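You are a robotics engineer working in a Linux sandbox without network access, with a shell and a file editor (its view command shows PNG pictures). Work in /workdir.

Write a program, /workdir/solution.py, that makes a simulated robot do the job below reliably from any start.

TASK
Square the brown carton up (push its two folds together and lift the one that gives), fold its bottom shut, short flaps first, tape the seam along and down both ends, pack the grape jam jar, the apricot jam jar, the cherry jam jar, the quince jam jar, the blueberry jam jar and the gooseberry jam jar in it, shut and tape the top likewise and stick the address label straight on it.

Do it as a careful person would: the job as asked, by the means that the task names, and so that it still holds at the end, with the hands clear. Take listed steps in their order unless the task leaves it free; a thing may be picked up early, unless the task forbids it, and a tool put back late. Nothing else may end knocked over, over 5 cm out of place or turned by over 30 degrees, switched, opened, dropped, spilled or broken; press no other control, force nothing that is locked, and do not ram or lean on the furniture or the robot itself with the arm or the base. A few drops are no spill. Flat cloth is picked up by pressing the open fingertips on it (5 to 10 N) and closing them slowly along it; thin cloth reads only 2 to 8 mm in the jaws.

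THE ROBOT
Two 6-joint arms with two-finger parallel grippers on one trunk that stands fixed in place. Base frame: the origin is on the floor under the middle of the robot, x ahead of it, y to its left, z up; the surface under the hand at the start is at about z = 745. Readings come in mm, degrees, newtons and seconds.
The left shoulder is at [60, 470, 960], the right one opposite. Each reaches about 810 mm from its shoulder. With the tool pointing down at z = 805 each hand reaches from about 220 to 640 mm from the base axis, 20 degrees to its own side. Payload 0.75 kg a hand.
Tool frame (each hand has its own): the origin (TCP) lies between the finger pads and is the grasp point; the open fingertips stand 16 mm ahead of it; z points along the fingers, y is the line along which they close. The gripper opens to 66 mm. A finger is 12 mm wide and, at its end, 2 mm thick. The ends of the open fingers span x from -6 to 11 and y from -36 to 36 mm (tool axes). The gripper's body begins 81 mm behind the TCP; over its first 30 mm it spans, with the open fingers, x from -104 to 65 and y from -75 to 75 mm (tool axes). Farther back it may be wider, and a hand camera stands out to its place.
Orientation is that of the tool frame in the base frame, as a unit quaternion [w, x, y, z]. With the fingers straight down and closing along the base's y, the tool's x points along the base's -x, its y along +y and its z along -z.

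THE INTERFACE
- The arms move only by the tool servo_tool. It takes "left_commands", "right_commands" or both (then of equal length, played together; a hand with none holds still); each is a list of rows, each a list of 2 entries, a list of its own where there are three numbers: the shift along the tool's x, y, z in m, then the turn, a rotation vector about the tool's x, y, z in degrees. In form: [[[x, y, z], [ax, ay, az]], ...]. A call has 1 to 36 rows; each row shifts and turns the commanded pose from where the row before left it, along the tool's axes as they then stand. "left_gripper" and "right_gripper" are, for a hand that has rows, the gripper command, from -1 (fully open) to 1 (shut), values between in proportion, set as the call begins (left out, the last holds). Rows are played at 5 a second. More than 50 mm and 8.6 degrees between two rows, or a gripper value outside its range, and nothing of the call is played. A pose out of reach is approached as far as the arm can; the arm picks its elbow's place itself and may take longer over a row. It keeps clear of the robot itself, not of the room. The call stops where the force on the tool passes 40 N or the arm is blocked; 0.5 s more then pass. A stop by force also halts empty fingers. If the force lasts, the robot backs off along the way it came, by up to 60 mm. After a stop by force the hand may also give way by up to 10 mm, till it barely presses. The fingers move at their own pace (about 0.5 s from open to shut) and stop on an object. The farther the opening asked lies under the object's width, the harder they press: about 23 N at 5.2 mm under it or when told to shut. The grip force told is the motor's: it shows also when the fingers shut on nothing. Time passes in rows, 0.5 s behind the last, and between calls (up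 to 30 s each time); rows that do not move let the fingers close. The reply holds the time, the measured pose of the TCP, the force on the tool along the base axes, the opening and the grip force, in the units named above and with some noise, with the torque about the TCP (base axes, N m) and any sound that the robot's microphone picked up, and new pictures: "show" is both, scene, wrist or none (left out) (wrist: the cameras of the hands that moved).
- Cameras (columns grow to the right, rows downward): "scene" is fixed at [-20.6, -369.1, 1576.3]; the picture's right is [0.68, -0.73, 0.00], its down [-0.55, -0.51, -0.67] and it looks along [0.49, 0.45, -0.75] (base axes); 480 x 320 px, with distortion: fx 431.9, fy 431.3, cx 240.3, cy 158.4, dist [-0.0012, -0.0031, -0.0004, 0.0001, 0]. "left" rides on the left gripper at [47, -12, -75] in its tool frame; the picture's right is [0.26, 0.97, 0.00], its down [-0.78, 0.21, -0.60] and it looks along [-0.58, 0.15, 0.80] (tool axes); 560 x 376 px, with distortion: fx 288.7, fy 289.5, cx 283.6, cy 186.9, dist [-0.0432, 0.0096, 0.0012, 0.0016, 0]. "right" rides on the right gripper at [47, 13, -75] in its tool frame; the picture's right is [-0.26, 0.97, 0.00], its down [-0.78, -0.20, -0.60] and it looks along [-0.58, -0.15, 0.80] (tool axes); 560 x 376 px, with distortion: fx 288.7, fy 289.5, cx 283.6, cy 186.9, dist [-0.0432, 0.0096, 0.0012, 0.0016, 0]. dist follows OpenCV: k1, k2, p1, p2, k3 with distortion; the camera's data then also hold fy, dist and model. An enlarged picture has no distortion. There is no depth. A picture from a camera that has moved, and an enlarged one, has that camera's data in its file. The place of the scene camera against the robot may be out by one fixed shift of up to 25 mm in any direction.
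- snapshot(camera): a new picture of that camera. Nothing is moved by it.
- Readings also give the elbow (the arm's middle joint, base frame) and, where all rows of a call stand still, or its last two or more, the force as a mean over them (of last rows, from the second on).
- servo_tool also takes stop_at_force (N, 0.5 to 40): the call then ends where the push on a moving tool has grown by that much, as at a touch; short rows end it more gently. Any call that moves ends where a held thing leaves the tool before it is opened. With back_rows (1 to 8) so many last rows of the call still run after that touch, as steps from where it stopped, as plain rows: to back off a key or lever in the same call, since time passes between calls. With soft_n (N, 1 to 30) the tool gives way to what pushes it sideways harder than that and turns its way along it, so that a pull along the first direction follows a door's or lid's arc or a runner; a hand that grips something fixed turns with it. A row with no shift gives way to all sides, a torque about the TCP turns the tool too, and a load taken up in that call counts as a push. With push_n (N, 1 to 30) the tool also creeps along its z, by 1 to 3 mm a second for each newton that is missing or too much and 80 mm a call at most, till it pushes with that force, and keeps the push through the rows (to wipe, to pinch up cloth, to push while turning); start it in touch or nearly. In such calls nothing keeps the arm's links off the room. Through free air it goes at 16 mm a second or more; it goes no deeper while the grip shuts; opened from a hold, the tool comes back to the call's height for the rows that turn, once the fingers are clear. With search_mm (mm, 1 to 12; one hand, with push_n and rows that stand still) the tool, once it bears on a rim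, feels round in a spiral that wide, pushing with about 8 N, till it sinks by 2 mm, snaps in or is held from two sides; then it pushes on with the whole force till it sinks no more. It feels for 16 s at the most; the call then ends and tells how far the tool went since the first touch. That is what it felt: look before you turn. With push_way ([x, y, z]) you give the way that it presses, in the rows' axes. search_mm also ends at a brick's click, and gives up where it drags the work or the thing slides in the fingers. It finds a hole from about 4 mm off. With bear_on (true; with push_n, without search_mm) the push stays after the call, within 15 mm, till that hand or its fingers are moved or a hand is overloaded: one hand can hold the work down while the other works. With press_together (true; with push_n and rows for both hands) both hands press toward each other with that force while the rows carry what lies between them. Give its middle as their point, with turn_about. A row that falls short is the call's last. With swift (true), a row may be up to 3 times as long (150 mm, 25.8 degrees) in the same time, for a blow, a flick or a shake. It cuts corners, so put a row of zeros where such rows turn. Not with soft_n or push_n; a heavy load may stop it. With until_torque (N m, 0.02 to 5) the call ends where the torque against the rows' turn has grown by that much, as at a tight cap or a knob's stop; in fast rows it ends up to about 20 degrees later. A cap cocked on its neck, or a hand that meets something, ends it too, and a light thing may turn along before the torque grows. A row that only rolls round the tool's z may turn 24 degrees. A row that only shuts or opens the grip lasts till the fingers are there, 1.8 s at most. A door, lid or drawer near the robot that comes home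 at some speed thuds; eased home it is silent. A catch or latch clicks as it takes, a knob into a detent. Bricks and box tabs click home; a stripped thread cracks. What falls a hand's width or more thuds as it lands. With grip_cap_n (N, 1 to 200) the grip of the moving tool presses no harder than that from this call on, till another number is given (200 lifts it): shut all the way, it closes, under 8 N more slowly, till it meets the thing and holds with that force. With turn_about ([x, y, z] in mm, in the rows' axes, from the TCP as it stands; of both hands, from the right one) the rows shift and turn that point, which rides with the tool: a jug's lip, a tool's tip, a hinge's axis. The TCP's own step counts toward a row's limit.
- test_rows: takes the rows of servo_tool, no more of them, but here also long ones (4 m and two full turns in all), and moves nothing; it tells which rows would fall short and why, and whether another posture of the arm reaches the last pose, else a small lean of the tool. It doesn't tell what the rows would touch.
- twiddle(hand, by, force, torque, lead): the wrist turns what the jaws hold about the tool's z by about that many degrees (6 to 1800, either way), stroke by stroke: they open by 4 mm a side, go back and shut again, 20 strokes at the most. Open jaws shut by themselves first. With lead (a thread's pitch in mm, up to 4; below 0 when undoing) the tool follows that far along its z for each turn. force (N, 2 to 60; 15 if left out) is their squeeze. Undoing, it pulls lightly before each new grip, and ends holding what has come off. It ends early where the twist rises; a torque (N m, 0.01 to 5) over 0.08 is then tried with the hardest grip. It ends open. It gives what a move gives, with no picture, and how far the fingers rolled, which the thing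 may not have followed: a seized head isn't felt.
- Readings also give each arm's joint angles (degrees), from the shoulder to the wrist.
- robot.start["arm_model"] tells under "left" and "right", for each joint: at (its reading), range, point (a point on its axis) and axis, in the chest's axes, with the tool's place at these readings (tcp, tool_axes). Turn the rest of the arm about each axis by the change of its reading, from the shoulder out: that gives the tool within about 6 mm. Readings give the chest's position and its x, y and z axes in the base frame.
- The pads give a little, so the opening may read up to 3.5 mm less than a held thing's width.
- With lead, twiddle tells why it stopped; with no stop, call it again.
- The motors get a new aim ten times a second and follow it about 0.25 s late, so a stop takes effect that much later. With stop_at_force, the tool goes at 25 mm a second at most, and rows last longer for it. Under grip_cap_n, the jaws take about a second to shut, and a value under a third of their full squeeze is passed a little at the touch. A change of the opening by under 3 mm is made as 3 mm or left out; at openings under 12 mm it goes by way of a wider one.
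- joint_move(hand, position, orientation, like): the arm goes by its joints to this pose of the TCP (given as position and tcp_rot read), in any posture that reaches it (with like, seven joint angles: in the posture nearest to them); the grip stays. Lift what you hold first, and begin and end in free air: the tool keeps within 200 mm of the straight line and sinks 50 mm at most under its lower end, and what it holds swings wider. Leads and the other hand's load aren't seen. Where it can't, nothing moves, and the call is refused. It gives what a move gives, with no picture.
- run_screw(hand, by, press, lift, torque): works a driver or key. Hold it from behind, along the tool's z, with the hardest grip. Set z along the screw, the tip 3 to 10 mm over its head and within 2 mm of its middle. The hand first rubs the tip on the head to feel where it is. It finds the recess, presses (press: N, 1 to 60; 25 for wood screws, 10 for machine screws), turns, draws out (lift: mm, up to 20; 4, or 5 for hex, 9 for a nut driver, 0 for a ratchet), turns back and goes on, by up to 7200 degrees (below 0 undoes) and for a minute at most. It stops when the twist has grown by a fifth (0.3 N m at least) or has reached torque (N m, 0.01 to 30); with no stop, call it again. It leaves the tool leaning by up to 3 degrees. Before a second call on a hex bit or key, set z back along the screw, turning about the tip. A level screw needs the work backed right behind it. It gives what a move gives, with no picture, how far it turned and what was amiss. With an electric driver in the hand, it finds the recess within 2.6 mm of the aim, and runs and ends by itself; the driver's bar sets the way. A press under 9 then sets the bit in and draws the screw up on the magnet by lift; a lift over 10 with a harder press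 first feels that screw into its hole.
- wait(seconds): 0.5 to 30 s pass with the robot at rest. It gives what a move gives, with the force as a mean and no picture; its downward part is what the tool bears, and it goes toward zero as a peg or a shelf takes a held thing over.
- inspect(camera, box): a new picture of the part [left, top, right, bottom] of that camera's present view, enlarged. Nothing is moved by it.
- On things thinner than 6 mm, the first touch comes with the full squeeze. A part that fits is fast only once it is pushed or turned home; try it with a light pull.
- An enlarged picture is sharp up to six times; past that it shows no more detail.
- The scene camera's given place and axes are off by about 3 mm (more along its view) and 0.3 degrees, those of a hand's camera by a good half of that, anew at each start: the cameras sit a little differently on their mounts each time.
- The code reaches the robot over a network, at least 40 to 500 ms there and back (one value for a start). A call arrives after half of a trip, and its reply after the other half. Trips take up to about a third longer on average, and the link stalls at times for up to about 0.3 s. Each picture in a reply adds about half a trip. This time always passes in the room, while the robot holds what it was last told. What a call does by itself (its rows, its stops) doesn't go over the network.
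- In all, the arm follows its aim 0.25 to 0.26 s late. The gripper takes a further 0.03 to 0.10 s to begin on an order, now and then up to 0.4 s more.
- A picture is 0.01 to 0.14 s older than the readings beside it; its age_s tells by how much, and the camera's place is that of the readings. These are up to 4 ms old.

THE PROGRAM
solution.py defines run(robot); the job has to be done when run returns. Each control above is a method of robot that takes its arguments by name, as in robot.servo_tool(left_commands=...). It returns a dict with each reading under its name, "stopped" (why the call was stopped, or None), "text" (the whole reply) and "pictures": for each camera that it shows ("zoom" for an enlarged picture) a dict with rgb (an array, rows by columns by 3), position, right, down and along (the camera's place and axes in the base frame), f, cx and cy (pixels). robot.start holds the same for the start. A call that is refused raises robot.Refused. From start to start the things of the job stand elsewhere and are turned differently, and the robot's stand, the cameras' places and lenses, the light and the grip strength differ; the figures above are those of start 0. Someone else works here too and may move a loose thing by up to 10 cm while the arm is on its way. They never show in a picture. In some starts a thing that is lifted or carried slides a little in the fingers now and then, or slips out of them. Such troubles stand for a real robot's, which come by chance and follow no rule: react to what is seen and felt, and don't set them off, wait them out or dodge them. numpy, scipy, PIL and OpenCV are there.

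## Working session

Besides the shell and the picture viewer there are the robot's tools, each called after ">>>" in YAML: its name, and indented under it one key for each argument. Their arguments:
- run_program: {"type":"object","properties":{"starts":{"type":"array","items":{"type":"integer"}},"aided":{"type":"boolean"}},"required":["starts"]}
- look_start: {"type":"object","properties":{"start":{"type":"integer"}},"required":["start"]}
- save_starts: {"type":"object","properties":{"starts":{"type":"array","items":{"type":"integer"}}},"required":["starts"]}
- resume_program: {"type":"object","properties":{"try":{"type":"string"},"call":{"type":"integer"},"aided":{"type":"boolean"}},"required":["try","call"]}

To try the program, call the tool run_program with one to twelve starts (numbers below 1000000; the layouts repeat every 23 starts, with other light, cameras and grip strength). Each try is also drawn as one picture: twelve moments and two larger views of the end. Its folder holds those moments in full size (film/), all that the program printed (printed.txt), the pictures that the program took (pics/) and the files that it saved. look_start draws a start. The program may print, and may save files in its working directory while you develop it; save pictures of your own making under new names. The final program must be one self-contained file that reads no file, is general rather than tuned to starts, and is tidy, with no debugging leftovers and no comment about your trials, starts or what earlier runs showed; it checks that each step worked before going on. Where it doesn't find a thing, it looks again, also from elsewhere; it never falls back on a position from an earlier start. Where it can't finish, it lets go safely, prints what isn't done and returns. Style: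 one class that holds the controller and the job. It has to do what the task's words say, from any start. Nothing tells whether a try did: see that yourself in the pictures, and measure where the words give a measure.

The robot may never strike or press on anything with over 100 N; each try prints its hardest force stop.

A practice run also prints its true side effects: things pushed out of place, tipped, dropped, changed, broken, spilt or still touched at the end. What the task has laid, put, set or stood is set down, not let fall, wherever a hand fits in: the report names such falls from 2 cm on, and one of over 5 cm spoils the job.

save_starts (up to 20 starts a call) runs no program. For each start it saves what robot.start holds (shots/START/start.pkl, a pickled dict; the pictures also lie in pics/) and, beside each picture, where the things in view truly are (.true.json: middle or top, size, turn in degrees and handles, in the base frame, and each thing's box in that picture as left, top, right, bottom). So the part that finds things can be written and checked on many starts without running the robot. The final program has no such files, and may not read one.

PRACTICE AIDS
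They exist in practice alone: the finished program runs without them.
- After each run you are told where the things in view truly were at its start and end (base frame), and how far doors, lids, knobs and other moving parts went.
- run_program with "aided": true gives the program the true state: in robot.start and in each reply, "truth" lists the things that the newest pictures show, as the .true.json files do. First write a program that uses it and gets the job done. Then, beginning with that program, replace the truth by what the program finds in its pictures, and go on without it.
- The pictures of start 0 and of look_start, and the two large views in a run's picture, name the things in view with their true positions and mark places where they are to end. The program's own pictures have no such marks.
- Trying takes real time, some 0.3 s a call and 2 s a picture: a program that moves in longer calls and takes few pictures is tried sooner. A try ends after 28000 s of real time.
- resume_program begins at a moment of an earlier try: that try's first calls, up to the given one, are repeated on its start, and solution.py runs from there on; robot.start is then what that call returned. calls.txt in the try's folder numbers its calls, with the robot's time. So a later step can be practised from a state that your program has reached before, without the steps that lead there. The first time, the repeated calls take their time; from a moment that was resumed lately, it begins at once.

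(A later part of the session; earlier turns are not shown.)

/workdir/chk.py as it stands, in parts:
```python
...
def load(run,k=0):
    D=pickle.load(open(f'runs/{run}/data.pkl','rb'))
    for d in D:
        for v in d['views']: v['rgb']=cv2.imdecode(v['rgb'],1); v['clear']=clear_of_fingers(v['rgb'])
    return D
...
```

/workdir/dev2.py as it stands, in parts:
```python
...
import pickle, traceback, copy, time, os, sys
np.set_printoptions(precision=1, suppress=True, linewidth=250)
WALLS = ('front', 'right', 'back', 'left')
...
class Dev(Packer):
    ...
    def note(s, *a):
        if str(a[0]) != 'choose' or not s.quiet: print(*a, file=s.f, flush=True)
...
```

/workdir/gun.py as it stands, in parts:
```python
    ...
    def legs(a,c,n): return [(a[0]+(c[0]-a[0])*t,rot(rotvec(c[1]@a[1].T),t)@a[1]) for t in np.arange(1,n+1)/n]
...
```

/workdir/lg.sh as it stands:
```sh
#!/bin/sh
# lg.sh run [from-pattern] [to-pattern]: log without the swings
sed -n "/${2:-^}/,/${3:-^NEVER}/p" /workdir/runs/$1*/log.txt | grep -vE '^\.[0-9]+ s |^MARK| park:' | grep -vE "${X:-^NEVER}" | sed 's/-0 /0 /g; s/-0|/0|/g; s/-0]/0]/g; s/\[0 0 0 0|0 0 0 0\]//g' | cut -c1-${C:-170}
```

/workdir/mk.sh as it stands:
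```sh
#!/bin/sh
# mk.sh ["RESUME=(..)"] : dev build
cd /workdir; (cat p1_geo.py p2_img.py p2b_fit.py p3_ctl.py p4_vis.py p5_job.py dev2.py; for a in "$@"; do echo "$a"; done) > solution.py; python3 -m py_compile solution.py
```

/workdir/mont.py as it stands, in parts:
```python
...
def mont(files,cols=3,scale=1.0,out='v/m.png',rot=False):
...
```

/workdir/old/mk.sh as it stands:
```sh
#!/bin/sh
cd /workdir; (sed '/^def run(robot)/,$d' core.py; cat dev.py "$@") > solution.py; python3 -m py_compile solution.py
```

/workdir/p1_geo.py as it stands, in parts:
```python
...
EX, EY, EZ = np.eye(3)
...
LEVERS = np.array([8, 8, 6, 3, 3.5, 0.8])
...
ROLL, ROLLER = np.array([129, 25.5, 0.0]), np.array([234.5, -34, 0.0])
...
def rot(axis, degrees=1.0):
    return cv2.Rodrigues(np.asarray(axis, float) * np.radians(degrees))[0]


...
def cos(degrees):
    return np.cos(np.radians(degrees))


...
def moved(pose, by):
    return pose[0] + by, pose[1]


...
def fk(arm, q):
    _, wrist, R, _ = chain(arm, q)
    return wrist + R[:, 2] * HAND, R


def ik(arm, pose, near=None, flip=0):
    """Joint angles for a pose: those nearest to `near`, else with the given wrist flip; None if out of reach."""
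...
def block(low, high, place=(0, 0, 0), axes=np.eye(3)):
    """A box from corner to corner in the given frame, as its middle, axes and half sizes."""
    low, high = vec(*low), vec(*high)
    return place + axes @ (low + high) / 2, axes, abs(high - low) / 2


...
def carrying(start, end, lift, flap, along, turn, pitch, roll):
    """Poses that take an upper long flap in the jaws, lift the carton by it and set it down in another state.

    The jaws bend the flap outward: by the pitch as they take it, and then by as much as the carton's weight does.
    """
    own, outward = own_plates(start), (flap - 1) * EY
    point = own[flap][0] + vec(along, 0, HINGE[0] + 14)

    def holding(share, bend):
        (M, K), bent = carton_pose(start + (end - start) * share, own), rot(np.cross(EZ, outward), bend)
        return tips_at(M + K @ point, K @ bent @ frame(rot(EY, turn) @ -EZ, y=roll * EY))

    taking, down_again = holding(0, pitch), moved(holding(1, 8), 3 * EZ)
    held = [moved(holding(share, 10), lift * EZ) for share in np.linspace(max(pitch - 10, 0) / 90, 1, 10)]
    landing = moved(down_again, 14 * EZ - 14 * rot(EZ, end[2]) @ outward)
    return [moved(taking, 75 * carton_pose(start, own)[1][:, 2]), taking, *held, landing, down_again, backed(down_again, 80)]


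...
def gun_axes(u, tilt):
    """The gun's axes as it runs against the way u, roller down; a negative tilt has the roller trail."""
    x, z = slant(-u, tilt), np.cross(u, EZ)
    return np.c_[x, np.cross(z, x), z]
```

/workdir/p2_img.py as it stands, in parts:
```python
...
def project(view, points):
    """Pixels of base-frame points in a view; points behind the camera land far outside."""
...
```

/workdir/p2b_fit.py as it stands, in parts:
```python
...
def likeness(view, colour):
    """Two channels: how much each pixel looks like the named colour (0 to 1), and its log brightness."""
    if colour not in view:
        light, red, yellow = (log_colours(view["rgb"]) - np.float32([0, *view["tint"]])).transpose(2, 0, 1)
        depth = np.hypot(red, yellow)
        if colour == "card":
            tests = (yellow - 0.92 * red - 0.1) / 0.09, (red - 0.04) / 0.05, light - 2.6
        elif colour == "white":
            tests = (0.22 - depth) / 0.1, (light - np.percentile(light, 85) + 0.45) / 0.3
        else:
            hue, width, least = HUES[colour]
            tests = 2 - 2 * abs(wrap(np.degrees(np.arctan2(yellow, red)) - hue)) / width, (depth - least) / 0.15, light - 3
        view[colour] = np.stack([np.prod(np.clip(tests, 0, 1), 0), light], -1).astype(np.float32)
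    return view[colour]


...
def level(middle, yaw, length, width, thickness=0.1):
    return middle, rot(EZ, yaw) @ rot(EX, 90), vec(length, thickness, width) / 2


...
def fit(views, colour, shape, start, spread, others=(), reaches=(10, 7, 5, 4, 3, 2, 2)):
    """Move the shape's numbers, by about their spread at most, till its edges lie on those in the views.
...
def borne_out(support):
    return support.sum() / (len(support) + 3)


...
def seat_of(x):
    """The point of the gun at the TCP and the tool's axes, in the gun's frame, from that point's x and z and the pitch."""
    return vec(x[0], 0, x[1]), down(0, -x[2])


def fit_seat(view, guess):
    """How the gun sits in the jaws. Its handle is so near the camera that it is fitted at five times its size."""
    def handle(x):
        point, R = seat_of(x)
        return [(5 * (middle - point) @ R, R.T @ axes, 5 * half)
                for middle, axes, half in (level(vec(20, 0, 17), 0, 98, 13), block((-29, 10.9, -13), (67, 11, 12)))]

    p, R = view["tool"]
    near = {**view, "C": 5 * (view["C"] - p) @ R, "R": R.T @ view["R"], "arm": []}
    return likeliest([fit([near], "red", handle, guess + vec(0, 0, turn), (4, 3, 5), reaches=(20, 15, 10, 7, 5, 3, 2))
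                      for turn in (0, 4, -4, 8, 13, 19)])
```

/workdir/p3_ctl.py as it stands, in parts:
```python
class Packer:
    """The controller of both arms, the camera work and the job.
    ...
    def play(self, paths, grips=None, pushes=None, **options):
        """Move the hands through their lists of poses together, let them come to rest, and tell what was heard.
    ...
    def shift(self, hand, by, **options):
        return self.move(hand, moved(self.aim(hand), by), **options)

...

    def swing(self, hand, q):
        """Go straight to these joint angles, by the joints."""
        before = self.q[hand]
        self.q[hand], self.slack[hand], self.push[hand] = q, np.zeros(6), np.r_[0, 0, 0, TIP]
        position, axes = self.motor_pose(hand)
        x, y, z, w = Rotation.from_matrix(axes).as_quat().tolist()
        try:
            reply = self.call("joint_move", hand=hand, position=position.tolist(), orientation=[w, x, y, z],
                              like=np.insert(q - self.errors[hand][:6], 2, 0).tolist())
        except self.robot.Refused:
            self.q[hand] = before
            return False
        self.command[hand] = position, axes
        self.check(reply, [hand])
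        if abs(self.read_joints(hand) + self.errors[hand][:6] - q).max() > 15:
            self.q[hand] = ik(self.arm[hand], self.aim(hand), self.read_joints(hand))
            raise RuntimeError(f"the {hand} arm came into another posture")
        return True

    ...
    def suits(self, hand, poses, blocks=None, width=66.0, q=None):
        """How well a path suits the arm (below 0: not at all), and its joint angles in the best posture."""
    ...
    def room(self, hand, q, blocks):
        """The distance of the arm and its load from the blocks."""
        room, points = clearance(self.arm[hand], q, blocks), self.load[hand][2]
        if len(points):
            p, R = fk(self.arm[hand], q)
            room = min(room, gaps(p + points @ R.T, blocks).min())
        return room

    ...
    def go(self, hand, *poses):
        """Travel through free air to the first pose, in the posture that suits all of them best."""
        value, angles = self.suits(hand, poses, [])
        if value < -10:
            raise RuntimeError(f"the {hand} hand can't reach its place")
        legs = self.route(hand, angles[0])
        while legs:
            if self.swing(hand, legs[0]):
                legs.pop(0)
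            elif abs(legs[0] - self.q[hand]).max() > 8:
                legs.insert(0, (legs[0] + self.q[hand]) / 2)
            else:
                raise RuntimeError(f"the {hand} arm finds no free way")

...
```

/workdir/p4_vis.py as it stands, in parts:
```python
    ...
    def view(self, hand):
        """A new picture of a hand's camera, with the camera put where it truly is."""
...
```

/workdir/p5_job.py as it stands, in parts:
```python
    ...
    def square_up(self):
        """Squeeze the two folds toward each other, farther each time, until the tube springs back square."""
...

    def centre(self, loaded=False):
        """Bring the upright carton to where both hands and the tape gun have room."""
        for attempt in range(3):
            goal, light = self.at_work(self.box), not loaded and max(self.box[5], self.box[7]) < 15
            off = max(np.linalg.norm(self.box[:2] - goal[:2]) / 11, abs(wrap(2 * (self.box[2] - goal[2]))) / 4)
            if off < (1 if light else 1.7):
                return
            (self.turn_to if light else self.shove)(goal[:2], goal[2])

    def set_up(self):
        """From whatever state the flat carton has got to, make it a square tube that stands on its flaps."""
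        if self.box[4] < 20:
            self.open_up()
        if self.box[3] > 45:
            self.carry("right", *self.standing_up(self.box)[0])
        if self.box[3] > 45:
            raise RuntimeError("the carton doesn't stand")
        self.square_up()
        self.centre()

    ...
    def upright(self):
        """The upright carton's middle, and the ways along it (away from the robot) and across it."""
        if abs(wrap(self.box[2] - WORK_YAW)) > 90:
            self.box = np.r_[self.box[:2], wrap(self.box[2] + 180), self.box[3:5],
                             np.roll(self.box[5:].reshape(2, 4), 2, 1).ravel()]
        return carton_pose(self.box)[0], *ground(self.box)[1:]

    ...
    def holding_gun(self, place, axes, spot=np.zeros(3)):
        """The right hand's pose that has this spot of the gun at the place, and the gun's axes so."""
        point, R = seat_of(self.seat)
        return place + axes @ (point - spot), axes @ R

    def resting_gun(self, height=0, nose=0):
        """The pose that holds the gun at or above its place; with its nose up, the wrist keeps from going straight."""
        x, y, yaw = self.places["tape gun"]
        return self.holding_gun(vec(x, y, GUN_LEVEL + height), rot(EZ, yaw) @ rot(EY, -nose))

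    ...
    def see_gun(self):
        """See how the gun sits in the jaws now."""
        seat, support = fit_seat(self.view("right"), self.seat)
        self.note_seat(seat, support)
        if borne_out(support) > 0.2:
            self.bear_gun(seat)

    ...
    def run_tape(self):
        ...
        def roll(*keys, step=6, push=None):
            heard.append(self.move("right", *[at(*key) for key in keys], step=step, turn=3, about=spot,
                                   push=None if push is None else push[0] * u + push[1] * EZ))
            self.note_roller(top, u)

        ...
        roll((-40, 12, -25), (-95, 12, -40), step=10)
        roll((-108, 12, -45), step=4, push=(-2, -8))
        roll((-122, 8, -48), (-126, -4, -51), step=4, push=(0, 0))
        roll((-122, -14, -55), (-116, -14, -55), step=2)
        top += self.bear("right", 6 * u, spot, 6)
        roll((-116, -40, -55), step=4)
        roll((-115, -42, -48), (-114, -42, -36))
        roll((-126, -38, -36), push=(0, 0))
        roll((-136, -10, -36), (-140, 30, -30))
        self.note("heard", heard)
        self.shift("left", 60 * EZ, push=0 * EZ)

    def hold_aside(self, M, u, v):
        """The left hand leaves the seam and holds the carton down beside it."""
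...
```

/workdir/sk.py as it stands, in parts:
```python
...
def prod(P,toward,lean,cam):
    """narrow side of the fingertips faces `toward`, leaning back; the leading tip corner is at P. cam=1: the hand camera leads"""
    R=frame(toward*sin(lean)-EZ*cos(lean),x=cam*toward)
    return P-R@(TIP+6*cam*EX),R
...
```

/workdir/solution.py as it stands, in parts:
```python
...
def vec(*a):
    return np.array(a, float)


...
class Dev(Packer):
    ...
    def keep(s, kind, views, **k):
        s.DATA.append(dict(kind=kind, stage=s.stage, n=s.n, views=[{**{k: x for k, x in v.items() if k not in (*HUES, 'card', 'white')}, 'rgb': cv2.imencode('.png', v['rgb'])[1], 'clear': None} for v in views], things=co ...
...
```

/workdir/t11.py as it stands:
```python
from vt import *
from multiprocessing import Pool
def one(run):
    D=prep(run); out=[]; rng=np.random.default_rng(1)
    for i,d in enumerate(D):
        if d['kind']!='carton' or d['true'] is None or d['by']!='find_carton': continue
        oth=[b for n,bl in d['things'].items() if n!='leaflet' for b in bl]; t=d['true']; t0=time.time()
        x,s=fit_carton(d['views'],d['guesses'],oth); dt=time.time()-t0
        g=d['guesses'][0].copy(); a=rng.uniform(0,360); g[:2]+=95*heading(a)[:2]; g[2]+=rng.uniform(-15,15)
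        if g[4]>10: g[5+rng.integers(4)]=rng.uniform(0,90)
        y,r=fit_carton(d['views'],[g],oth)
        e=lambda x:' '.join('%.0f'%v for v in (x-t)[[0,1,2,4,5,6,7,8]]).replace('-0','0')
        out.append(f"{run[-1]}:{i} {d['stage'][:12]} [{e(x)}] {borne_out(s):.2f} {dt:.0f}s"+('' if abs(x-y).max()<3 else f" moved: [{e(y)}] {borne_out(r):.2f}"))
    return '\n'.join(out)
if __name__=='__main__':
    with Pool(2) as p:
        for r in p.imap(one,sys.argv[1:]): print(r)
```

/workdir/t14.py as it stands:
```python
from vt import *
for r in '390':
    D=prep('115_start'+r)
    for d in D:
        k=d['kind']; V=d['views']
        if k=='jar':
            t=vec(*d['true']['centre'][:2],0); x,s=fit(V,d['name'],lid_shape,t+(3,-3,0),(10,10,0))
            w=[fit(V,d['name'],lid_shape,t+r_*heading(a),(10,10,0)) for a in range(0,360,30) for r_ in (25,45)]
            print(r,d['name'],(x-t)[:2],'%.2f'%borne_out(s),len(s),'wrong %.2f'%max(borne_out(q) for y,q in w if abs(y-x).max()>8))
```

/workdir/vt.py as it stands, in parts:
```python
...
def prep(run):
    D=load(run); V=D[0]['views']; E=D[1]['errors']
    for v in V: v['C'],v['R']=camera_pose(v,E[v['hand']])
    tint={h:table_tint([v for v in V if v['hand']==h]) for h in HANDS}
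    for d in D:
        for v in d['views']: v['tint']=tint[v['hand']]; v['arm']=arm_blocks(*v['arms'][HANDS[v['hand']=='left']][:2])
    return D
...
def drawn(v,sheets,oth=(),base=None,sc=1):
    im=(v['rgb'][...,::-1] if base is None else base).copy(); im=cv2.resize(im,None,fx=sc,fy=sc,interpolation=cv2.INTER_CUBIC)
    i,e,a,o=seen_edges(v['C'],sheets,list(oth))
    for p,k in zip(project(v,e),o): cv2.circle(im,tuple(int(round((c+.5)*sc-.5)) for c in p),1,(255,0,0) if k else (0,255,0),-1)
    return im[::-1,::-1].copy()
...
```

>>> run_program:
  starts: [26,9]
  aided: true

```text
start 26: the program ran to its end; ended at 603 s after 317 calls; force stops 1, the hardest at 48 N; side effects: jam tape gun is still touched; picture: runs/116_start26/film.png
truly, at the start (base frame, mm): brown carton middle [343.0, -26.0, 747.0], turned -17.0 degrees; grape jam jar middle [409.0, 277.0, 783.0], turned 99.0 degrees; brown carton inside top [331.0, -66.0, 818.0], turned -17.0 degrees; apricot jam jar middle [407.0, 367.0, 783.0], turned 77.0 degrees; cherry jam jar middle [321.0, 275.0, 783.0], turned 111.0 degrees; quince jam jar middle [319.0, 365.0, 783.0], turned 86.0 degrees; blueberry jam jar middle [233.0, 273.0, 783.0], turned 91.0 degrees; gooseberry jam jar middle [231.0, 362.0, 783.0], turned 103.0 degrees; address label middle [484.0, -313.0, 820.0], turned -103.0 degrees; brown carton left wall middle [314.0, -17.0, 753.0], turned to 2.0 degrees (shut 90.0, open 0.0); brown carton left bottom flap middle [291.0, -94.0, 753.0], turned to 0.0 degrees (shut 90.0, open 0.0); brown carton left top flap middle [337.0, 59.0, 753.0], turned to 0.0 degrees (shut 90.0, open 0.0); brown carton front bottom flap middle [319.0, -106.0, 747.0], turned to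 0.0 degrees (shut 90.0, open 0.0); jam jar board middle [320.0, 320.0, 750.0], turned 91.0 degrees; brown carton front top flap middle [367.0, 54.0, 747.0], turned to 0.0 degrees (shut 90.0, open 0.0); brown carton back wall middle [477.0, -66.0, 756.0], turned to 178.0 degrees (shut 90.0, open 0.0)
truly, at the end (base frame, mm): brown carton middle [365.0, 62.0, 864.0], turned 143.0 degrees; grape jam jar middle [409.0, 277.0, 783.0], turned 99.0 degrees; brown carton inside top [322.0, 5.0, 906.0], turned 143.0 degrees; apricot jam jar middle [407.0, 367.0, 783.0], turned 77.0 degrees; cherry jam jar middle [321.0, 275.0, 783.0], turned 111.0 degrees; quince jam jar middle [319.0, 365.0, 783.0], turned 86.0 degrees; blueberry jam jar middle [233.0, 273.0, 783.0], turned 91.0 degrees; gooseberry jam jar middle [231.0, 362.0, 783.0], turned 103.0 degrees; address label middle [484.0, -313.0, 820.0], turned -103.0 degrees; red tape gun middle [392.0, -518.0, 891.0], turned 3.0 degrees; brown carton front bottom flap middle [348.0, 39.0, 934.0], turned to 52.8 degrees (shut 90.0, open 0.0); label feeder middle [510.0, -318.0, 782.0], turned -103.0 degrees; brown carton right bottom flap middle [266.0, 45.0, 909.0], turned to 88.7 degrees (shut 90.0, open 0.0); brown carton back bottom flap middle [291.0, -26.0, 933.0], turned to 52.8 degrees (shut 90.0, open 0.0); brown carton left bottom flap middle [373.0, -32.0, 909.0], turned to 88.7 degrees (shut 90.0, open 0.0); brown carton right wall middle [238.0, 68.0, 864.0], turned to 87.3 degrees (shut 90.0, open 0.0)
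truly, parts that move: brown carton left wall turns from 90 (shut) to 0 (open) degrees: 2 at the start, 2 to 135 on the way, 87.3 at the end; brown carton left bottom flap turns from 90 (shut) to 0 (open) degrees: 0 at the start, 0 to 95.9 on the way, 88.7 at the end; brown carton left top flap turns from 90 (shut) to 0 (open) degrees: 0 at the start, -1.5 to 0.5 on the way, -1.3 at the end; brown carton front bottom flap turns from 90 (shut) to 0 (open) degrees: 0 at the start, -2.1 to 90.3 on the way, 52.8 at the end; brown carton front top flap turns from 90 (shut) to 0 (open) degrees: 0 at the start, -0.1 to 1 on the way, 0.7 at the end; brown carton back wall turns from 90 (shut) to 0 (open) degrees: 178 at the start, 45 to 178 on the way, 92.7 at the end; brown carton back bottom flap turns from 90 (shut) to 0 (open) degrees: 0 at the start, -12.5 to 90.4 on the way, 52.8 at the end; brown carton back top flap turns from 90 (shut) to 0 (open) degrees: 0 at the start, 0 to 23.2 on the way, 6.7 at the end
Trouble: the right hand can't reach its place
Trouble: stopped in row 3 (right hand): the force on the tool passed its limit at 48 N (the readings are from after the stop); the commanded pose is now the measured one
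Trouble: the right arm finds no free way
Trouble: the right arm finds no free way
Trouble: the right arm finds no free way
EXC shutting and taping its bottom KeyError('enough')

start 9: the program ran to its end; ended at 827 s after 422 calls; force stops 0; side effects: none; picture: runs/116_start9/film.png
truly, at the start (base frame, mm): brown carton middle [343.0, 113.0, 747.0], turned -94.0 degrees; grape jam jar middle [406.0, 480.0, 783.0], turned -117.0 degrees; brown carton inside top [301.0, 116.0, 818.0], turned -94.0 degrees; apricot jam jar middle [355.0, 406.0, 783.0], turned -139.0 degrees; cherry jam jar middle [479.0, 430.0, 783.0], turned -105.0 degrees; quince jam jar middle [427.0, 356.0, 783.0], turned -130.0 degrees; blueberry jam jar middle [551.0, 379.0, 783.0], turned -125.0 degrees; gooseberry jam jar middle [499.0, 306.0, 783.0], turned -113.0 degrees; address label middle [457.0, -231.0, 820.0], turned -81.0 degrees; brown carton back bottom flap middle [249.0, -20.0, 756.0], turned to 0.0 degrees (shut 90.0, open 0.0); brown carton back wall middle [333.0, -26.0, 756.0], turned to 178.0 degrees (shut 90.0, open 0.0); brown carton front bottom flap middle [259.0, 119.0, 747.0], turned to 0.0 degrees (shut 90.0, open 0.0); brown carton left bottom flap middle [266.0, 149.0, 753.0], turned to 0.0 degrees (shut 90.0, open 0.0); brown carton left wall middle [345.0, 143.0, 753.0], turned to 2.0 degrees (shut 90.0, open 0.0); brown carton back top flap middle [416.0, -33.0, 756.0], turned to 0.0 degrees (shut 90.0, open 0.0); brown carton front top flap middle [427.0, 107.0, 747.0], turned to 0.0 degrees (shut 90.0, open 0.0)
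truly, at the end (base frame, mm): brown carton middle [281.0, -61.0, 864.0], turned -34.0 degrees; grape jam jar middle [406.0, 480.0, 783.0], turned -117.0 degrees; brown carton inside top [321.0, -2.0, 906.0], turned -34.0 degrees; apricot jam jar middle [355.0, 406.0, 783.0], turned -139.0 degrees; cherry jam jar middle [479.0, 430.0, 783.0], turned -105.0 degrees; quince jam jar middle [427.0, 356.0, 783.0], turned -130.0 degrees; blueberry jam jar middle [551.0, 379.0, 783.0], turned -125.0 degrees; gooseberry jam jar middle [499.0, 306.0, 783.0], turned -113.0 degrees; address label middle [457.0, -231.0, 820.0], turned -81.0 degrees; brown carton left bottom flap middle [264.0, 38.0, 908.0], turned to 89.9 degrees (shut 90.0, open 0.0); brown carton front bottom flap middle [300.0, -32.0, 912.0], turned to 90.2 degrees (shut 90.0, open 0.0); brown carton back bottom flap middle [335.0, 32.0, 912.0], turned to 90.3 degrees (shut 90.0, open 0.0); brown carton right bottom flap middle [372.0, -38.0, 908.0], turned to 90.0 degrees (shut 90.0, open 0.0); brown carton back wall middle [355.0, 61.0, 864.0], turned to 87.4 degrees (shut 90.0, open 0.0); brown carton left wall middle [233.0, 57.0, 864.0], turned to 92.6 degrees (shut 90.0, open 0.0); brown carton right wall middle [403.0, -57.0, 864.0], turned to 92.6 degrees (shut 90.0, open 0.0)
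truly, parts that move: brown carton back bottom flap turns from 90 (shut) to 0 (open) degrees: 0 at the start, -13.7 to 90.3 on the way, 90.3 at the end; brown carton back wall turns from 90 (shut) to 0 (open) degrees: 178 at the start, 45 to 178 on the way, 87.4 at the end; brown carton front bottom flap turns from 90 (shut) to 0 (open) degrees: 0 at the start, -6.9 to 90.3 on the way, 90.2 at the end; brown carton left bottom flap turns from 90 (shut) to 0 (open) degrees: 0 at the start, -2.4 to 90.5 on the way, 89.9 at the end; brown carton left wall turns from 90 (shut) to 0 (open) degrees: 2 at the start, 2 to 135 on the way, 92.6 at the end; brown carton back top flap turns from 90 (shut) to 0 (open) degrees: 0 at the start, 0 to 2.4 on the way, 0.4 at the end; brown carton front top flap turns from 90 (shut) to 0 (open) degrees: 0 at the start, 0 to 1 on the way, 1 at the end; brown carton left top flap turns from 90 (shut) to 0 (open) degrees: 0 at the start, -0.7 to 1.4 on the way, -0.6 at the end
EXC shutting and taping its bottom IndexError('index 3 is out of bounds for axis 2 with size 2')
```

```bash
cd /workdir; X='^\.' ./lg.sh 116_start26 | cut -c1-200; echo; X='^\.' ./lg.sh 116_start9 | cut -c1-200; grep -n 'tint\|def likeness' p2_img.py | head
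```

```text
== 0 finding the things
calibrated 2019 1.65 [[1.26, 0.65, -0.13, -3.13, -0.15, 2.85, -0.88, 1.02, 0.73, -0.18, -0.14, -0.02, 0.44, -0.09], [-0.18, -0.21, -0.02, 1.79, 0.09, 2.77, -2.99, 0.86, 4
calibrated 2019 0.47 [[1.14, -0.0, -0.3, -2.94, -0.17, 2.8, -0.85, 1.8, 1.09, -0.16, 0.0, -0.02, 0.24, 0.13], [-0.51, -0.08, -0.25, 1.83, 0.34, 2.78, -3.12, 0.16, 3.29, -
  BOX 411 -47 y-17.1 r90 k2.9  0.92/235 err 1 -1 0 0 1 0 0 0 0
== 1 squaring the carton up
GOAL [367.4 -49.8  -5. ] 10
table 0.0
landed 3.2
  BOX 390 -49 y-17.4 r90 k38.4 [1 3 -2 -1|0 0 1 -1] 0.85/296 err 2 -1 -1 0 0 0 4 -4 -1
  BOX 392 26 y74.6 r0 k50.1 [4 -1 -3 1|0 1 5 1] 0.83/422 err 3 -2 0 0 1 3 0 -1 1
  BOX 393 22 y59.0 r0 k96.7 [1 -3 -3 3|2 -1 6 0] 0.87/397 err 2 -1 0 0 0 0 -1 0 3
TURN left [335.   10.  144.5] [35, 2, 0, 15, 0, -1] 16
  BOX 349 14 y141.5 r0 k89.4 [1 -5 -3 0|2 -1 7 1] 0.85/384 err 2 0 -1 0 1 0 -4 -1 0
TURN left [335.   10.  144.5] [35, 0, 0, 0, 0, -1] 30
  BOX 328 4 y144.1 r0 k90.1 [-1 -4 -2 1|1 -2 8 1] 0.86/346 err 4 -1 -1 0 2 0 -2 1 1
== 2 shutting and taping its bottom
  BOX 328 4 y144.3 r0 k90.2 [-2 -4 -1 1|1 -2 8 1] 0.85/349 err 4 -1 0 0 2 0 -3 1 1
START ('right', -15, -10, 1) 1
  BOX 329 1 y-35.0 r0 k89.3 [-2 25 -1 -2|8 1 1 -1] 0.84/383 err 2 0 -1 0 1 1 2 1 -1
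START ('right', 15, 10, -1) 1
  BOX 333 0 y-34.2 r0 k88.9 [-1 25 -1 22|8 1 1 -1] 0.85/408 err 3 0 0 0 1 1 2 1 0
  BOX 322 7 y-35.0 r0 k88.8 [-2 57 0 53|9 1 1 -1] 0.88/370 err 2 0 -1 0 1 0 0 2 -1
  BOX 323 -4 y-35.8 r0 k92.7 [87 88 90 89|9 1 1 -1] 0.77/144 err 2 -2 1 -1 0 -3 -2 0 -1
  seat [46.4 -6.1 54.2] 0.27 true [51.  0. -9.] 36.2
TROUBLE run_tape:1785/roll:1767/move:962/play:935 the right hand can't reach its place call 277
  state 320 7 y-36.9 r0 k87.4 [66 90 90 90|9 1 1 -1] z119 p-0
  seat [46.1 -6.6 59.9] 0.21 true [53.  1. -7.] 30.8
TROUBLE put_gun:1751/move:962/play:956/check:924 stopped in row 3 (right hand): the force on the tool passed its limit at 48 N (the readings are from after the stop); the
  state 320 7 y-36.9 r0 k87.4 [53 89 53 89|9 1 1 -1] z119 p-0
TROUBLE recover:2047/let_go:2038/put_gun:1747/go:1120 the right arm finds no free way call 295
  state 320 7 y-36.9 r0 k87.4 [53 89 53 89|9 1 1 -1] z119 p-0
TROUBLE recover:2047/let_go:2038/put_gun:1747/go:1120 the right arm finds no free way call 300
  state 319 7 y-36.9 r0 k87.4 [53 89 53 89|9 1 1 -1] z119 p-0
TROUBLE recover:2047/let_go:2038/put_gun:1747/go:1120 the right arm finds no free way call 305
  state 319 7 y-36.9 r0 k87.4 [53 89 53 89|9 1 1 -1] z119 p-0
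EXC persist:2060/note_trouble:2204 KeyError('enough')

== 0 finding the things
calibrated 2230 1.28 [[0.28, -0.03, -0.15, -0.61, 0.91, -4.91, 0.78, 1.19, 1.51, -0.14, 0.12, 0.01, 0.25, 0.08], [-0.4, 0.01, 0.16, 0.56, 0.69, -1.1, 0.06, -0.12, 0.67, -
calibrated 2230 0.54 [[0.34, -0.31, -0.24, -0.58, 1.1, -4.97, 1.09, 2.24, 0.07, -0.05, 0.14, -0.0, 0.17, 0.44], [-0.4, 0.07, 0.17, 0.58, 0.71, -1.08, 0.69, 0.07, 0.62, -0
  BOX 334 43 y-94.5 r90 k-1.1  0.68/319 err -4 0 0 0 -3 0 0 0 0
== 1 squaring the carton up
GOAL [367.4  49.8   5. ] 12
WAY 1179 25 [([390.0, 71.0, -54.0], (180, -2, 32)), ([362.0, 43.0, 2.0], (90, -2, -36))]
  BOX 389 74 y-55.1 r90 k0.2  0.73/255 err -4 -2 0 0 -2 0 0 0 0
WAY 78 9 [([361.0, 46.0, 9.0], (90, -2, -2))]
  BOX 361 48 y4.9 r90 k-2.5  0.71/307 err -5 -2 0 0 -5 0 0 0 0
table -0.6
landed 3.3
  CONF 365 50 y3.6 r90 k-0.5  0.52/58 err -2 -4 -1 0 -3 0 0 0 -0
  BOX 345 52 y3.6 r90 k37.9 [29 19 -3 -1|-1 -1 2 0] 0.71/354 err -3 -3 -1 0 -1 0 0 -4 0
  CONF 344 52 y3.8 r90 k38.8 [28 19 -1 -1|-1 -1 2 0] 0.63/303 err -4 -3 -1 0 0 28 19 -2 -1
  BOX 383 45 y78.8 r0 k52.1 [0 -14 -3 0|0 0 0 0] 0.70/403 err -3 -3 -1 0 -1 0 -14 -1 1
TURN left [383.   45.1  68.9] [35, 2, 0, 0, 0, 1] 54
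  BOX 395 45 y70.9 r0 k52.9 [1 2 -2 -4|0 1 1 -1] 0.78/374 err -2 0 -1 0 0 1 1 1 -2
  BOX 395 45 y50.5 r0 k98.4 [-1 6 -1 -5|3 3 2 -1] 0.85/353 err -3 0 0 0 0 -1 6 2 -3
TURN left [335.   10.  -35.5] [35, 2, 0, 0, 0, 1] 54
  BOX 319 6 y-35.2 r0 k90.3 [2 2 -2 -3|2 4 1 -2] 0.84/374 err -2 -4 0 0 1 2 1 1 -2
TURN left [335.   10.  -35.5] [35, 2, 0, 0, 0, 1] 48
  BOX 327 0 y-35.1 r0 k90.2 [2 2 -3 -4|2 4 1 -2] 0.82/386 err -2 -4 0 0 1 2 1 0 -2
TURN left [335.   10.  -35.5] [35, 2, 0, 0, 0, 1] 38
  BOX 326 1 y-36.8 r0 k90.0 [2 2 -3 -4|2 4 1 -2] 0.83/387 err -1 -4 0 0 1 2 1 0 -2
== 2 shutting and taping its bottom
  BOX 326 1 y-36.7 r0 k90.1 [2 2 -3 -4|2 4 1 -2] 0.81/388 err -1 -4 0 0 1 2 1 0 -3
TURN left [335.   10.  -35.5] [35, 2, 0, 0, 0, 1] 39
  BOX 327 1 y-36.1 r0 k90.0 [2 2 -3 -4|2 4 1 -2] 0.81/386 err -1 -4 0 0 1 2 1 0 -3
TURN left [335.   10.  -35.5] [35, 2, 0, 0, 0, 1] 38
  BOX 327 0 y-36.1 r0 k89.4 [2 1 -4 -3|3 5 0 -2] 0.83/392 err -2 -4 0 0 1 2 1 -1 -2
TURN left [335.   10.  -35.5] [35, 2, 0, 0, 0, 1] 37
  BOX 325 0 y-35.5 r0 k89.4 [2 2 -3 -4|3 5 0 -2] 0.83/383 err -2 -4 0 0 1 2 1 0 -2
START ('right', 0, -10, 1) 1
  BOX 322 -6 y-31.4 r0 k86.1 [1 24 -2 -3|3 4 1 -1] 0.80/391 err -2 -4 0 0 1 2 3 0 -2
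START ('right', -15, 0, -1) 3
  BOX 323 -3 y-30.9 r0 k85.6 [1 24 -1 23|2 5 1 -1] 0.82/420 err -2 -3 -1 0 0 2 2 1 1
  BOX 314 3 y-32.6 r0 k88.1 [-1 55 -3 53|1 4 2 -1] 0.79/410 err -2 -2 0 0 1 1 0 0 -0
  BOX 316 -5 y-34.2 r0 k92.9 [87 88 90 91|2 4 2 -1] 0.72/180 err -2 -2 0 0 0 -3 -2 0 1
  seat [46.2 -8.4 36.4] 0.33 true [47. -1. -5.] 35.8
heard ['', '', 'rip', '', '', 'rip', 'rip, rip, rip, rip', '', '', '', 'rip', 'snap', '', '']
  seat [ 46.5 -10.8  38.8] 0.69 true [51.  1. -4.] -4.1
  BOX 316 -2 y-34.0 r0 k92.4 [87 89 84 89|2 4 3 0] 0.74/390 err -2 -2 0 0 0 -3 -1 -6 -1
EXC persist:2057/wrapped:2239/close_end:1832/tape_end:1839/taped:1820 IndexError('index 3 is out of bounds for axis 2 with size 2')
```

```bash
cd /workdir && python3 - <<'E'
s=open('p2b_fit.py').read()
s=s.replace('''"""Two channels: how much each pixel looks like the named colour (0 to 1), and its log brightness."""''','''"""How much each pixel looks like the named colour (0 to 1), and then its log colours."""''')
s=s.replace('''np.stack([np.prod(np.clip(tests, 0, 1), 0), light], -1)''','''np.stack([np.prod(np.clip(tests, 0, 1), 0), light, red, yellow], -1)''')
open('p2b_fit.py','w').write(s)
E
./mk.sh; cat > t13.py <<'E'
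from vt import *
import solution as S
ims=[]
for r in sys.argv[1:]:
    D=load(r)
    for d in D:
        if d['kind']=='seat':
            v=d['views'][0]; keep=[]
            f0=S.fit
            def spy(views,c,shape,*a,**k): keep[:]=views[0],shape; return f0(views,c,shape,*a,**k)
            S.fit=spy; t0=time.time(); x,s=fit_seat(v,vec(47,-7,35.5)); S.fit=f0
            print(r,x,'%.2f'%borne_out(s),len(s))
            ims.append(drawn(keep[0],keep[1](x),base=(255*(v['rgb'][...,::-1]/255.)**.55).astype(np.uint8),sc=1.2)[:,150:])
mont(ims,4,.75 if len(ims)<9 else .6)
E
python3 t13.py 116_start26 116_start9; grep -A12 'heard' runs/116_start9/log.txt | cut -c1-150
```

```text
116_start26 [46.3 -6.  53.9] 0.37 76
116_start26 [46.9 -8.1 40.5] 0.45 48
116_start9 [45.6 -8.3 36.6] 0.43 131
116_start9 [47.2 -8.  34.3] 0.43 81
heard ['', '', 'rip', '', '', 'rip', 'rip, rip, rip, rip', '', '', '', 'rip', 'snap', '', '']
.400 p run_tape:1795 |l [339 56 990] e[0.5 1.5 0.8] F[-1 3 -1] w66
.401 s put_gun:1747 |r [113 98 1189] e[-0.2 2.9 -10.3] F[0 -2 -10] w22
.402 s put_gun:1747 |r [319 -378 1512] e[2.5 1.8 0.4] F[8 4 1] w22
.403 s put_gun:1747 |r [249 -483 1030] e[1.3 -0.7 3.5] F[4 0 0] w22
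.404 s put_gun:1747 |r [314 -465 853] e[3.4 0.3 2.7] F[4 1 3] w22
  seat [ 46.5 -10.8  38.8] 0.69 true [51.  1. -4.] -4.1
.407 p put_gun:1750 |r [310 -464 787] e[-1.6 0.6 -1.6] F[-1 0 -11] w22
.408 p put_gun:1751 |r [312 -464 765] e[0.7 0.4 2.1] F[0 -2 2] w22
.409 p put_gun:1753 |r [312 -465 765] e[1 0.2 1.9] F[-4 2 4] w22
.410 p put_gun:1754 |r [312 -465 765] e[1.1 0.3 2.2] F[-1 1 6] w56
.411 p put_gun:1755 |r [274 -473 829] e[-0.3 1.6 -0.6] F[2 1 0] w56
.412 s park:1130 |l [289 292 1133] e[1.1 -3.6 1.2] F[5 -4 3] w66
```

View /workdir/v/m.png

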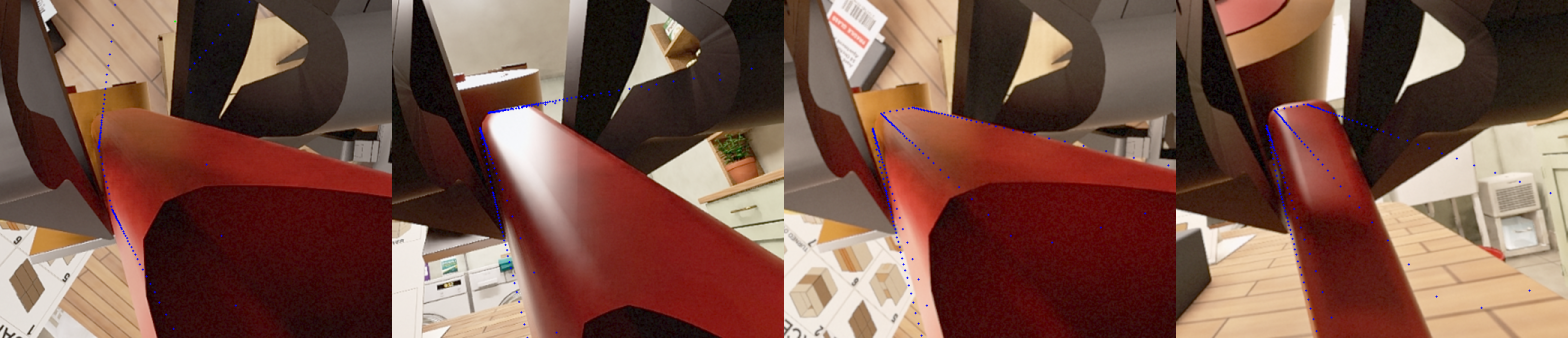

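```bash
cd /workdir && grep -B5 -m1 '  seat' runs/116_start9/log.txt | cut -c1-120; grep -n 'joint_move' runs/116_start9/calls.txt | sed -n '1p' | cut -c1-200; sed -n '365,371p;400,406p' runs/116_start9/calls.txt | cut -c1-60; cat > t15.py <<'E'
import pickle; from solution import *
class R: pass
n,S=pickle.load(open('runs/116_start9/st.pkl','rb'))['shut1']; b=Packer.__new__(Packer); b.__dict__.update(S); b.note=lambda *a:None; b.seat=vec(47,-7,35.5)
M,u,v=b.upright(); top=M+50*EZ
at=lambda a,h,t:b.holding_gun(top+a*u+h*EZ,gun_axes(u,t),ROLLER)
arm=b.arm['right']
def show(name,poses):
    val,q=b.suits('right',poses,[]); print(name,round(val),q[0].round(),q[-1].round()); return q
a=show('rest',[b.resting_gun(),b.resting_gun(70,18)]); t=show('tape',[at(135,50,-19),at(135,-40,-19),at(0,12,-25),at(-115,-50,-50),at(-140,30,-30)])
for f in (0,1): print(f,ik(arm,b.resting_gun(70,18),flip=f).round(),ik(arm,at(135,50,-19),flip=f).round())
for q in np.linspace(a[-1],t[0],7):
    p,R_=fk(arm,q); G=R_@seat_of(b.seat)[1].T; print(p.round(),'gun x',G[:,0].round(2).tolist(),'z up %.2f'%G[2,2],q.round())
E
sed -i 's/^np.set_printoptions(precision=1/np.set_printoptions(precision=2/' /dev/null; python3 t15.py
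```

```text
.353 p take_gun:1727 |r [312 -465 766] e[-0.2 -0.3 -0.7] F[0 -3 0] w22
.354 p take_gun:1732 |r [313 -464 797] e[1 0.5 0.5] F[3 -3 -8] w22
.355 p take_gun:1733 |r [313 -465 853] e[1.3 0.1 0.9] F[-1 1 3] w22
.356 s run_tape:1771 |r [520 -457 1028] e[-3.7 -3.4 0.1] F[-9 -5 -4] w22
.357 s run_tape:1771 |r [406 -62 1154] e[-2.3 -2.8 2 ] F[-6 -9 -10] w22
  seat [46.2 -8.4 36.4] 0.33 true [47. -1. -5.] 35.8
1:1 1.8 s joint_move
365 716.1 s servo_tool
366 717.9 s servo_tool
367 719.5 s servo_tool
368 722.3 s servo_tool
369 722.6 s snapshot
370 725.8 s servo_tool
371 726.0 s snapshot
400 785.5 s servo_tool
401 786.9 s joint_move
402 790.7 s joint_move
403 794.5 s joint_move
404 797.7 s joint_move
405 798.0 s snapshot
406 798.5 s snapshot
rest 0 [-10.  17. 164. -25. -36.  -1.] [-21.  -4. 172. -43. -44.  10.]
tape 8 [ 53.   3.  86. 165. -36.  -5.] [ 96.  27.  60. 126. -66.  34.]
0 [ -21.   -4.  172.  137.   44. -170.] [ 53.   3.  86. -15.  36. 175.]
1 [-21.  -4. 172. -43. -44.  10.] [ 53.   3.  86. 165. -36.  -5.]
[ 310. -465.  852.] gun x [0.92, 0.25, 0.31] z up 0.95 [-21.  -4. 172. -43. -44.  10.]
[ 415. -505.  916.] gun x [0.84, -0.1, 0.53] z up 0.84 [ -9.  -3. 158.  -8. -42.   8.]
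[ 485. -502.  983.] gun x [0.64, -0.47, 0.61] z up 0.71 [  4.  -2. 143.  26. -41.   5.]
[ 523. -455. 1028.] gun x [0.46, -0.8, 0.4] z up 0.57 [ 16.  -1. 129.  61. -40.   3.]
[ 532. -357. 1053.] gun x [0.39, -0.92, -0.07] z up 0.43 [ 28.   0. 115.  96. -38.   0.]
[ 499. -214. 1085.] gun x [0.39, -0.7, -0.6] z up 0.25 [ 41.   2. 101. 131. -37.  -3.]
[ 408.  -59. 1152.] gun x [0.27, -0.18, -0.95] z up -0.00 [ 53.   3.  86. 165. -36.  -5.]sed: couldn't edit /dev/null: not a regular file
```

```bash
cd /workdir && cat > ed.py <<'E'
def sub(path, *pairs):
    s=open(path).read()
    for a,b in pairs:
        assert s.count(a)==1,(path,a,s.count(a))
        s=s.replace(a,b)
    open(path,'w').write(s)
def cut(path,a,b,new):
    s=open(path).read(); i=s.index(a); j=s.index(b,i) if b else len(s)
    open(path,'w').write(s[:i]+new+s[j:])
E
python3 - <<'E'
from ed import *
cut('p2b_fit.py','def fit_seat',None,'''def fit_seat(view):
    """How the gun sits in the jaws: roughly by the red patch that its handle makes, then by the handle's edges.

    The handle is so near the camera that it is fitted at five times its size.
    """
    def patch(x):
        point, R = seat_of(x)
        points = 5 * (edges - point) @ R
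        rays = (points - near["C"]) @ near["R"]
        hull = cv2.convexHull(project(near, points[abs(rays[:, :2]).max(1) < 1.9 * rays[:, 2]]).astype(np.int32))
        return redness[cv2.fillConvexPoly(np.zeros(redness.shape, np.uint8), hull, 1) > 0].sum()

    def handle(x):
        point, R = seat_of(x)
        return [(5 * (middle - point) @ R, R.T @ axes, 5 * half)
                for middle, axes, half in (level(vec(20, 0, 17), 0, 98, 13), block((-29, 10.9, -13), (67, 11, 12)))]

    (p, R), colours = view["tool"], likeness(view, "red")
    near = {**view, "C": 5 * (view["C"] - p) @ R, "R": R.T @ view["R"], "arm": []}
    edges = np.array([(x, a * y, b * z) for x, a, b, (y, z) in product(range(-65, 70, 2), (-1, 1), (-1, 1), ((11, 12), (6, 17)))])
    redness = (colours[..., 2] - colours[..., 3] > 0.25) - 0.3
    rough = max((vec(47, z, pitch) for z in (-9, -7, -5) for pitch in np.arange(-25, 52, 1.5)), key=patch)
    return fit([near], "red", handle, rough, (3, 2, 2), reaches=(12, 10, 7, 5, 3, 2))
''')
sub('p5_job.py',('fit_seat(self.view("right"), self.seat)','fit_seat(self.view("right"))'),
 ('''        roll((-136, -10, -36), (-140, 30, -30))
        self.note("heard", heard)
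        self.shift("left", 60 * EZ, push=0 * EZ)
''','''        roll((-136, -10, -36), (-140, 30, -30))
        self.note("heard", heard)
        self.shift("left", 60 * EZ, push=0 * EZ)
        roll((-100, 55, -28), (0, 55, -25), (135, 50, -19), step=20)
'''))
sub('p3_ctl.py',('''        while legs:
            if self.swing(hand, legs[0]):''','''        while legs:
            if self.glide(hand, legs[0]) or self.swing(hand, legs[0]):'''),
('''    def swing(self, hand, q):''','''    def glide(self, hand, q):
        """Take a load gently to these joint angles, if the wrist needn't go straight on the way."""
        start = self.q[hand]
        if not self.load[hand][0] or min(start[4] * np.sign(q[4]), abs(q[4])) < 12:
            return False
        shares = (1 - cos(np.linspace(0, 180, 4 + int((abs(q - start) * LEVERS).max() / 13)))) / 2
        self.play({hand: [fk(self.arm[hand], start + share * (q - start)) for share in shares[1:]]})
        return True

    def swing(self, hand, q):'''))
sub('p1_geo.py',('''    taking, down_again = holding(0, pitch), moved(holding(1, 8), 3 * EZ)''','''    taking, down_again = holding(0, pitch), moved(holding(1, 8), 3 * EZ + 10 * rot(EZ, end[2]) @ outward)'''))
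sub('p5_job.py',('''    def centre(self, loaded=False):
        """Bring the upright carton to where both hands and the tape gun have room."""
        for attempt in range(3):''','''    def centre(self, loaded=False, slack=1.7):
        """Bring the upright carton to where both hands and the tape gun have room."""
        for _ in range(3):'''),('if off < (1 if light else 1.7):','if off < slack:'),
('''        self.square_up()
        self.centre()''','''        self.square_up()
        self.centre(slack=1)'''))
s=open('t13.py').read().replace('fit_seat(v,vec(47,-7,35.5))','fit_seat(v)').replace("if d['kind']=='seat':","if d['kind'] in('seat','grasp'):").replace("D=load(r)","D=prep(r) if r[:3]=='115' else load(r)").replace("keep=[]","keep=[]; v.setdefault('tool',d.get('pose'))")
open('t13.py','w').write(s)
E
./mk.sh; python3 t13.py 116_start26 116_start9 115_start3 115_start9 115_start0; python3 t14.py | awk '{printf "%s %s/%s; ", substr($2,1,4), $(NF-3), $NF}';  OMP_NUM_THREADS=1 python3 t11.py 115_start3 115_start9 115_start0 2>&1| sed 's/moved.*//' | grep -E 'rror|stand|find|[0-9][0-9] [-0-9]*\]|[0-9][0-9]\]|[0-9][0-9] [-0-9]* [-0-9]*\]|[0-9][0-9] [-0-9]* [-0-9]* [-0-9]*\]'
```

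```text
116_start26 [46.5 -6.6 36. ] 0.29 124
116_start26 [47.7 -6.9 30.4] 0.36 64
116_start9 [47.1 -8.9 38.5] 0.39 131
116_start9 [46.7 -9.1 -8.5] 0.46 55
115_start3 [47.2 -7.5 35.5] 0.40 98
115_start3 [46.8 -7.1 35.8] 0.39 113
115_start9 [47.1 -8.2 40.6] 0.44 76
115_start0 [46.9 -6.5 36.4] 0.51 107
grap 0.00/0.00; apri 0.00/0.00; cher 0.00/0.00; quin 0.00/0.00; blue 0.00/0.00; goos 0.00/0.00; grap 0.00/0.00; apri 0.00/0.00; cher 0.00/0.00; quin 0.00/0.00; grap 0.00/0.00; apri 0.00/0.00; cher 0.00/0.00; quin 0.00/0.00; blue 0.00/0.00; goos 0.00/0.00; 3:2 finding the  [2 -1 0 -4 0 0 0 0] 0.82 1s
3:7 standing it  [2 -2 0 1 4 2 -1 1] 0.83 2s
9:2 finding the  [-4 -1 -1 -3 0 0 0 0] 0.70 1s
9:11 standing it  [-3 -2 -1 -1 0 0 0 0] 0.83 2s
0:2 finding the  [-1 -2 2 1 0 0 0 0] 0.46 1s
0:7 standing it  [0 -3 -1 -1 0 -1 0 0] 0.82 2s
0:29 shutting and [3 -3 -1 2 -19 -5 -15 -8] 0.70 1s 
```

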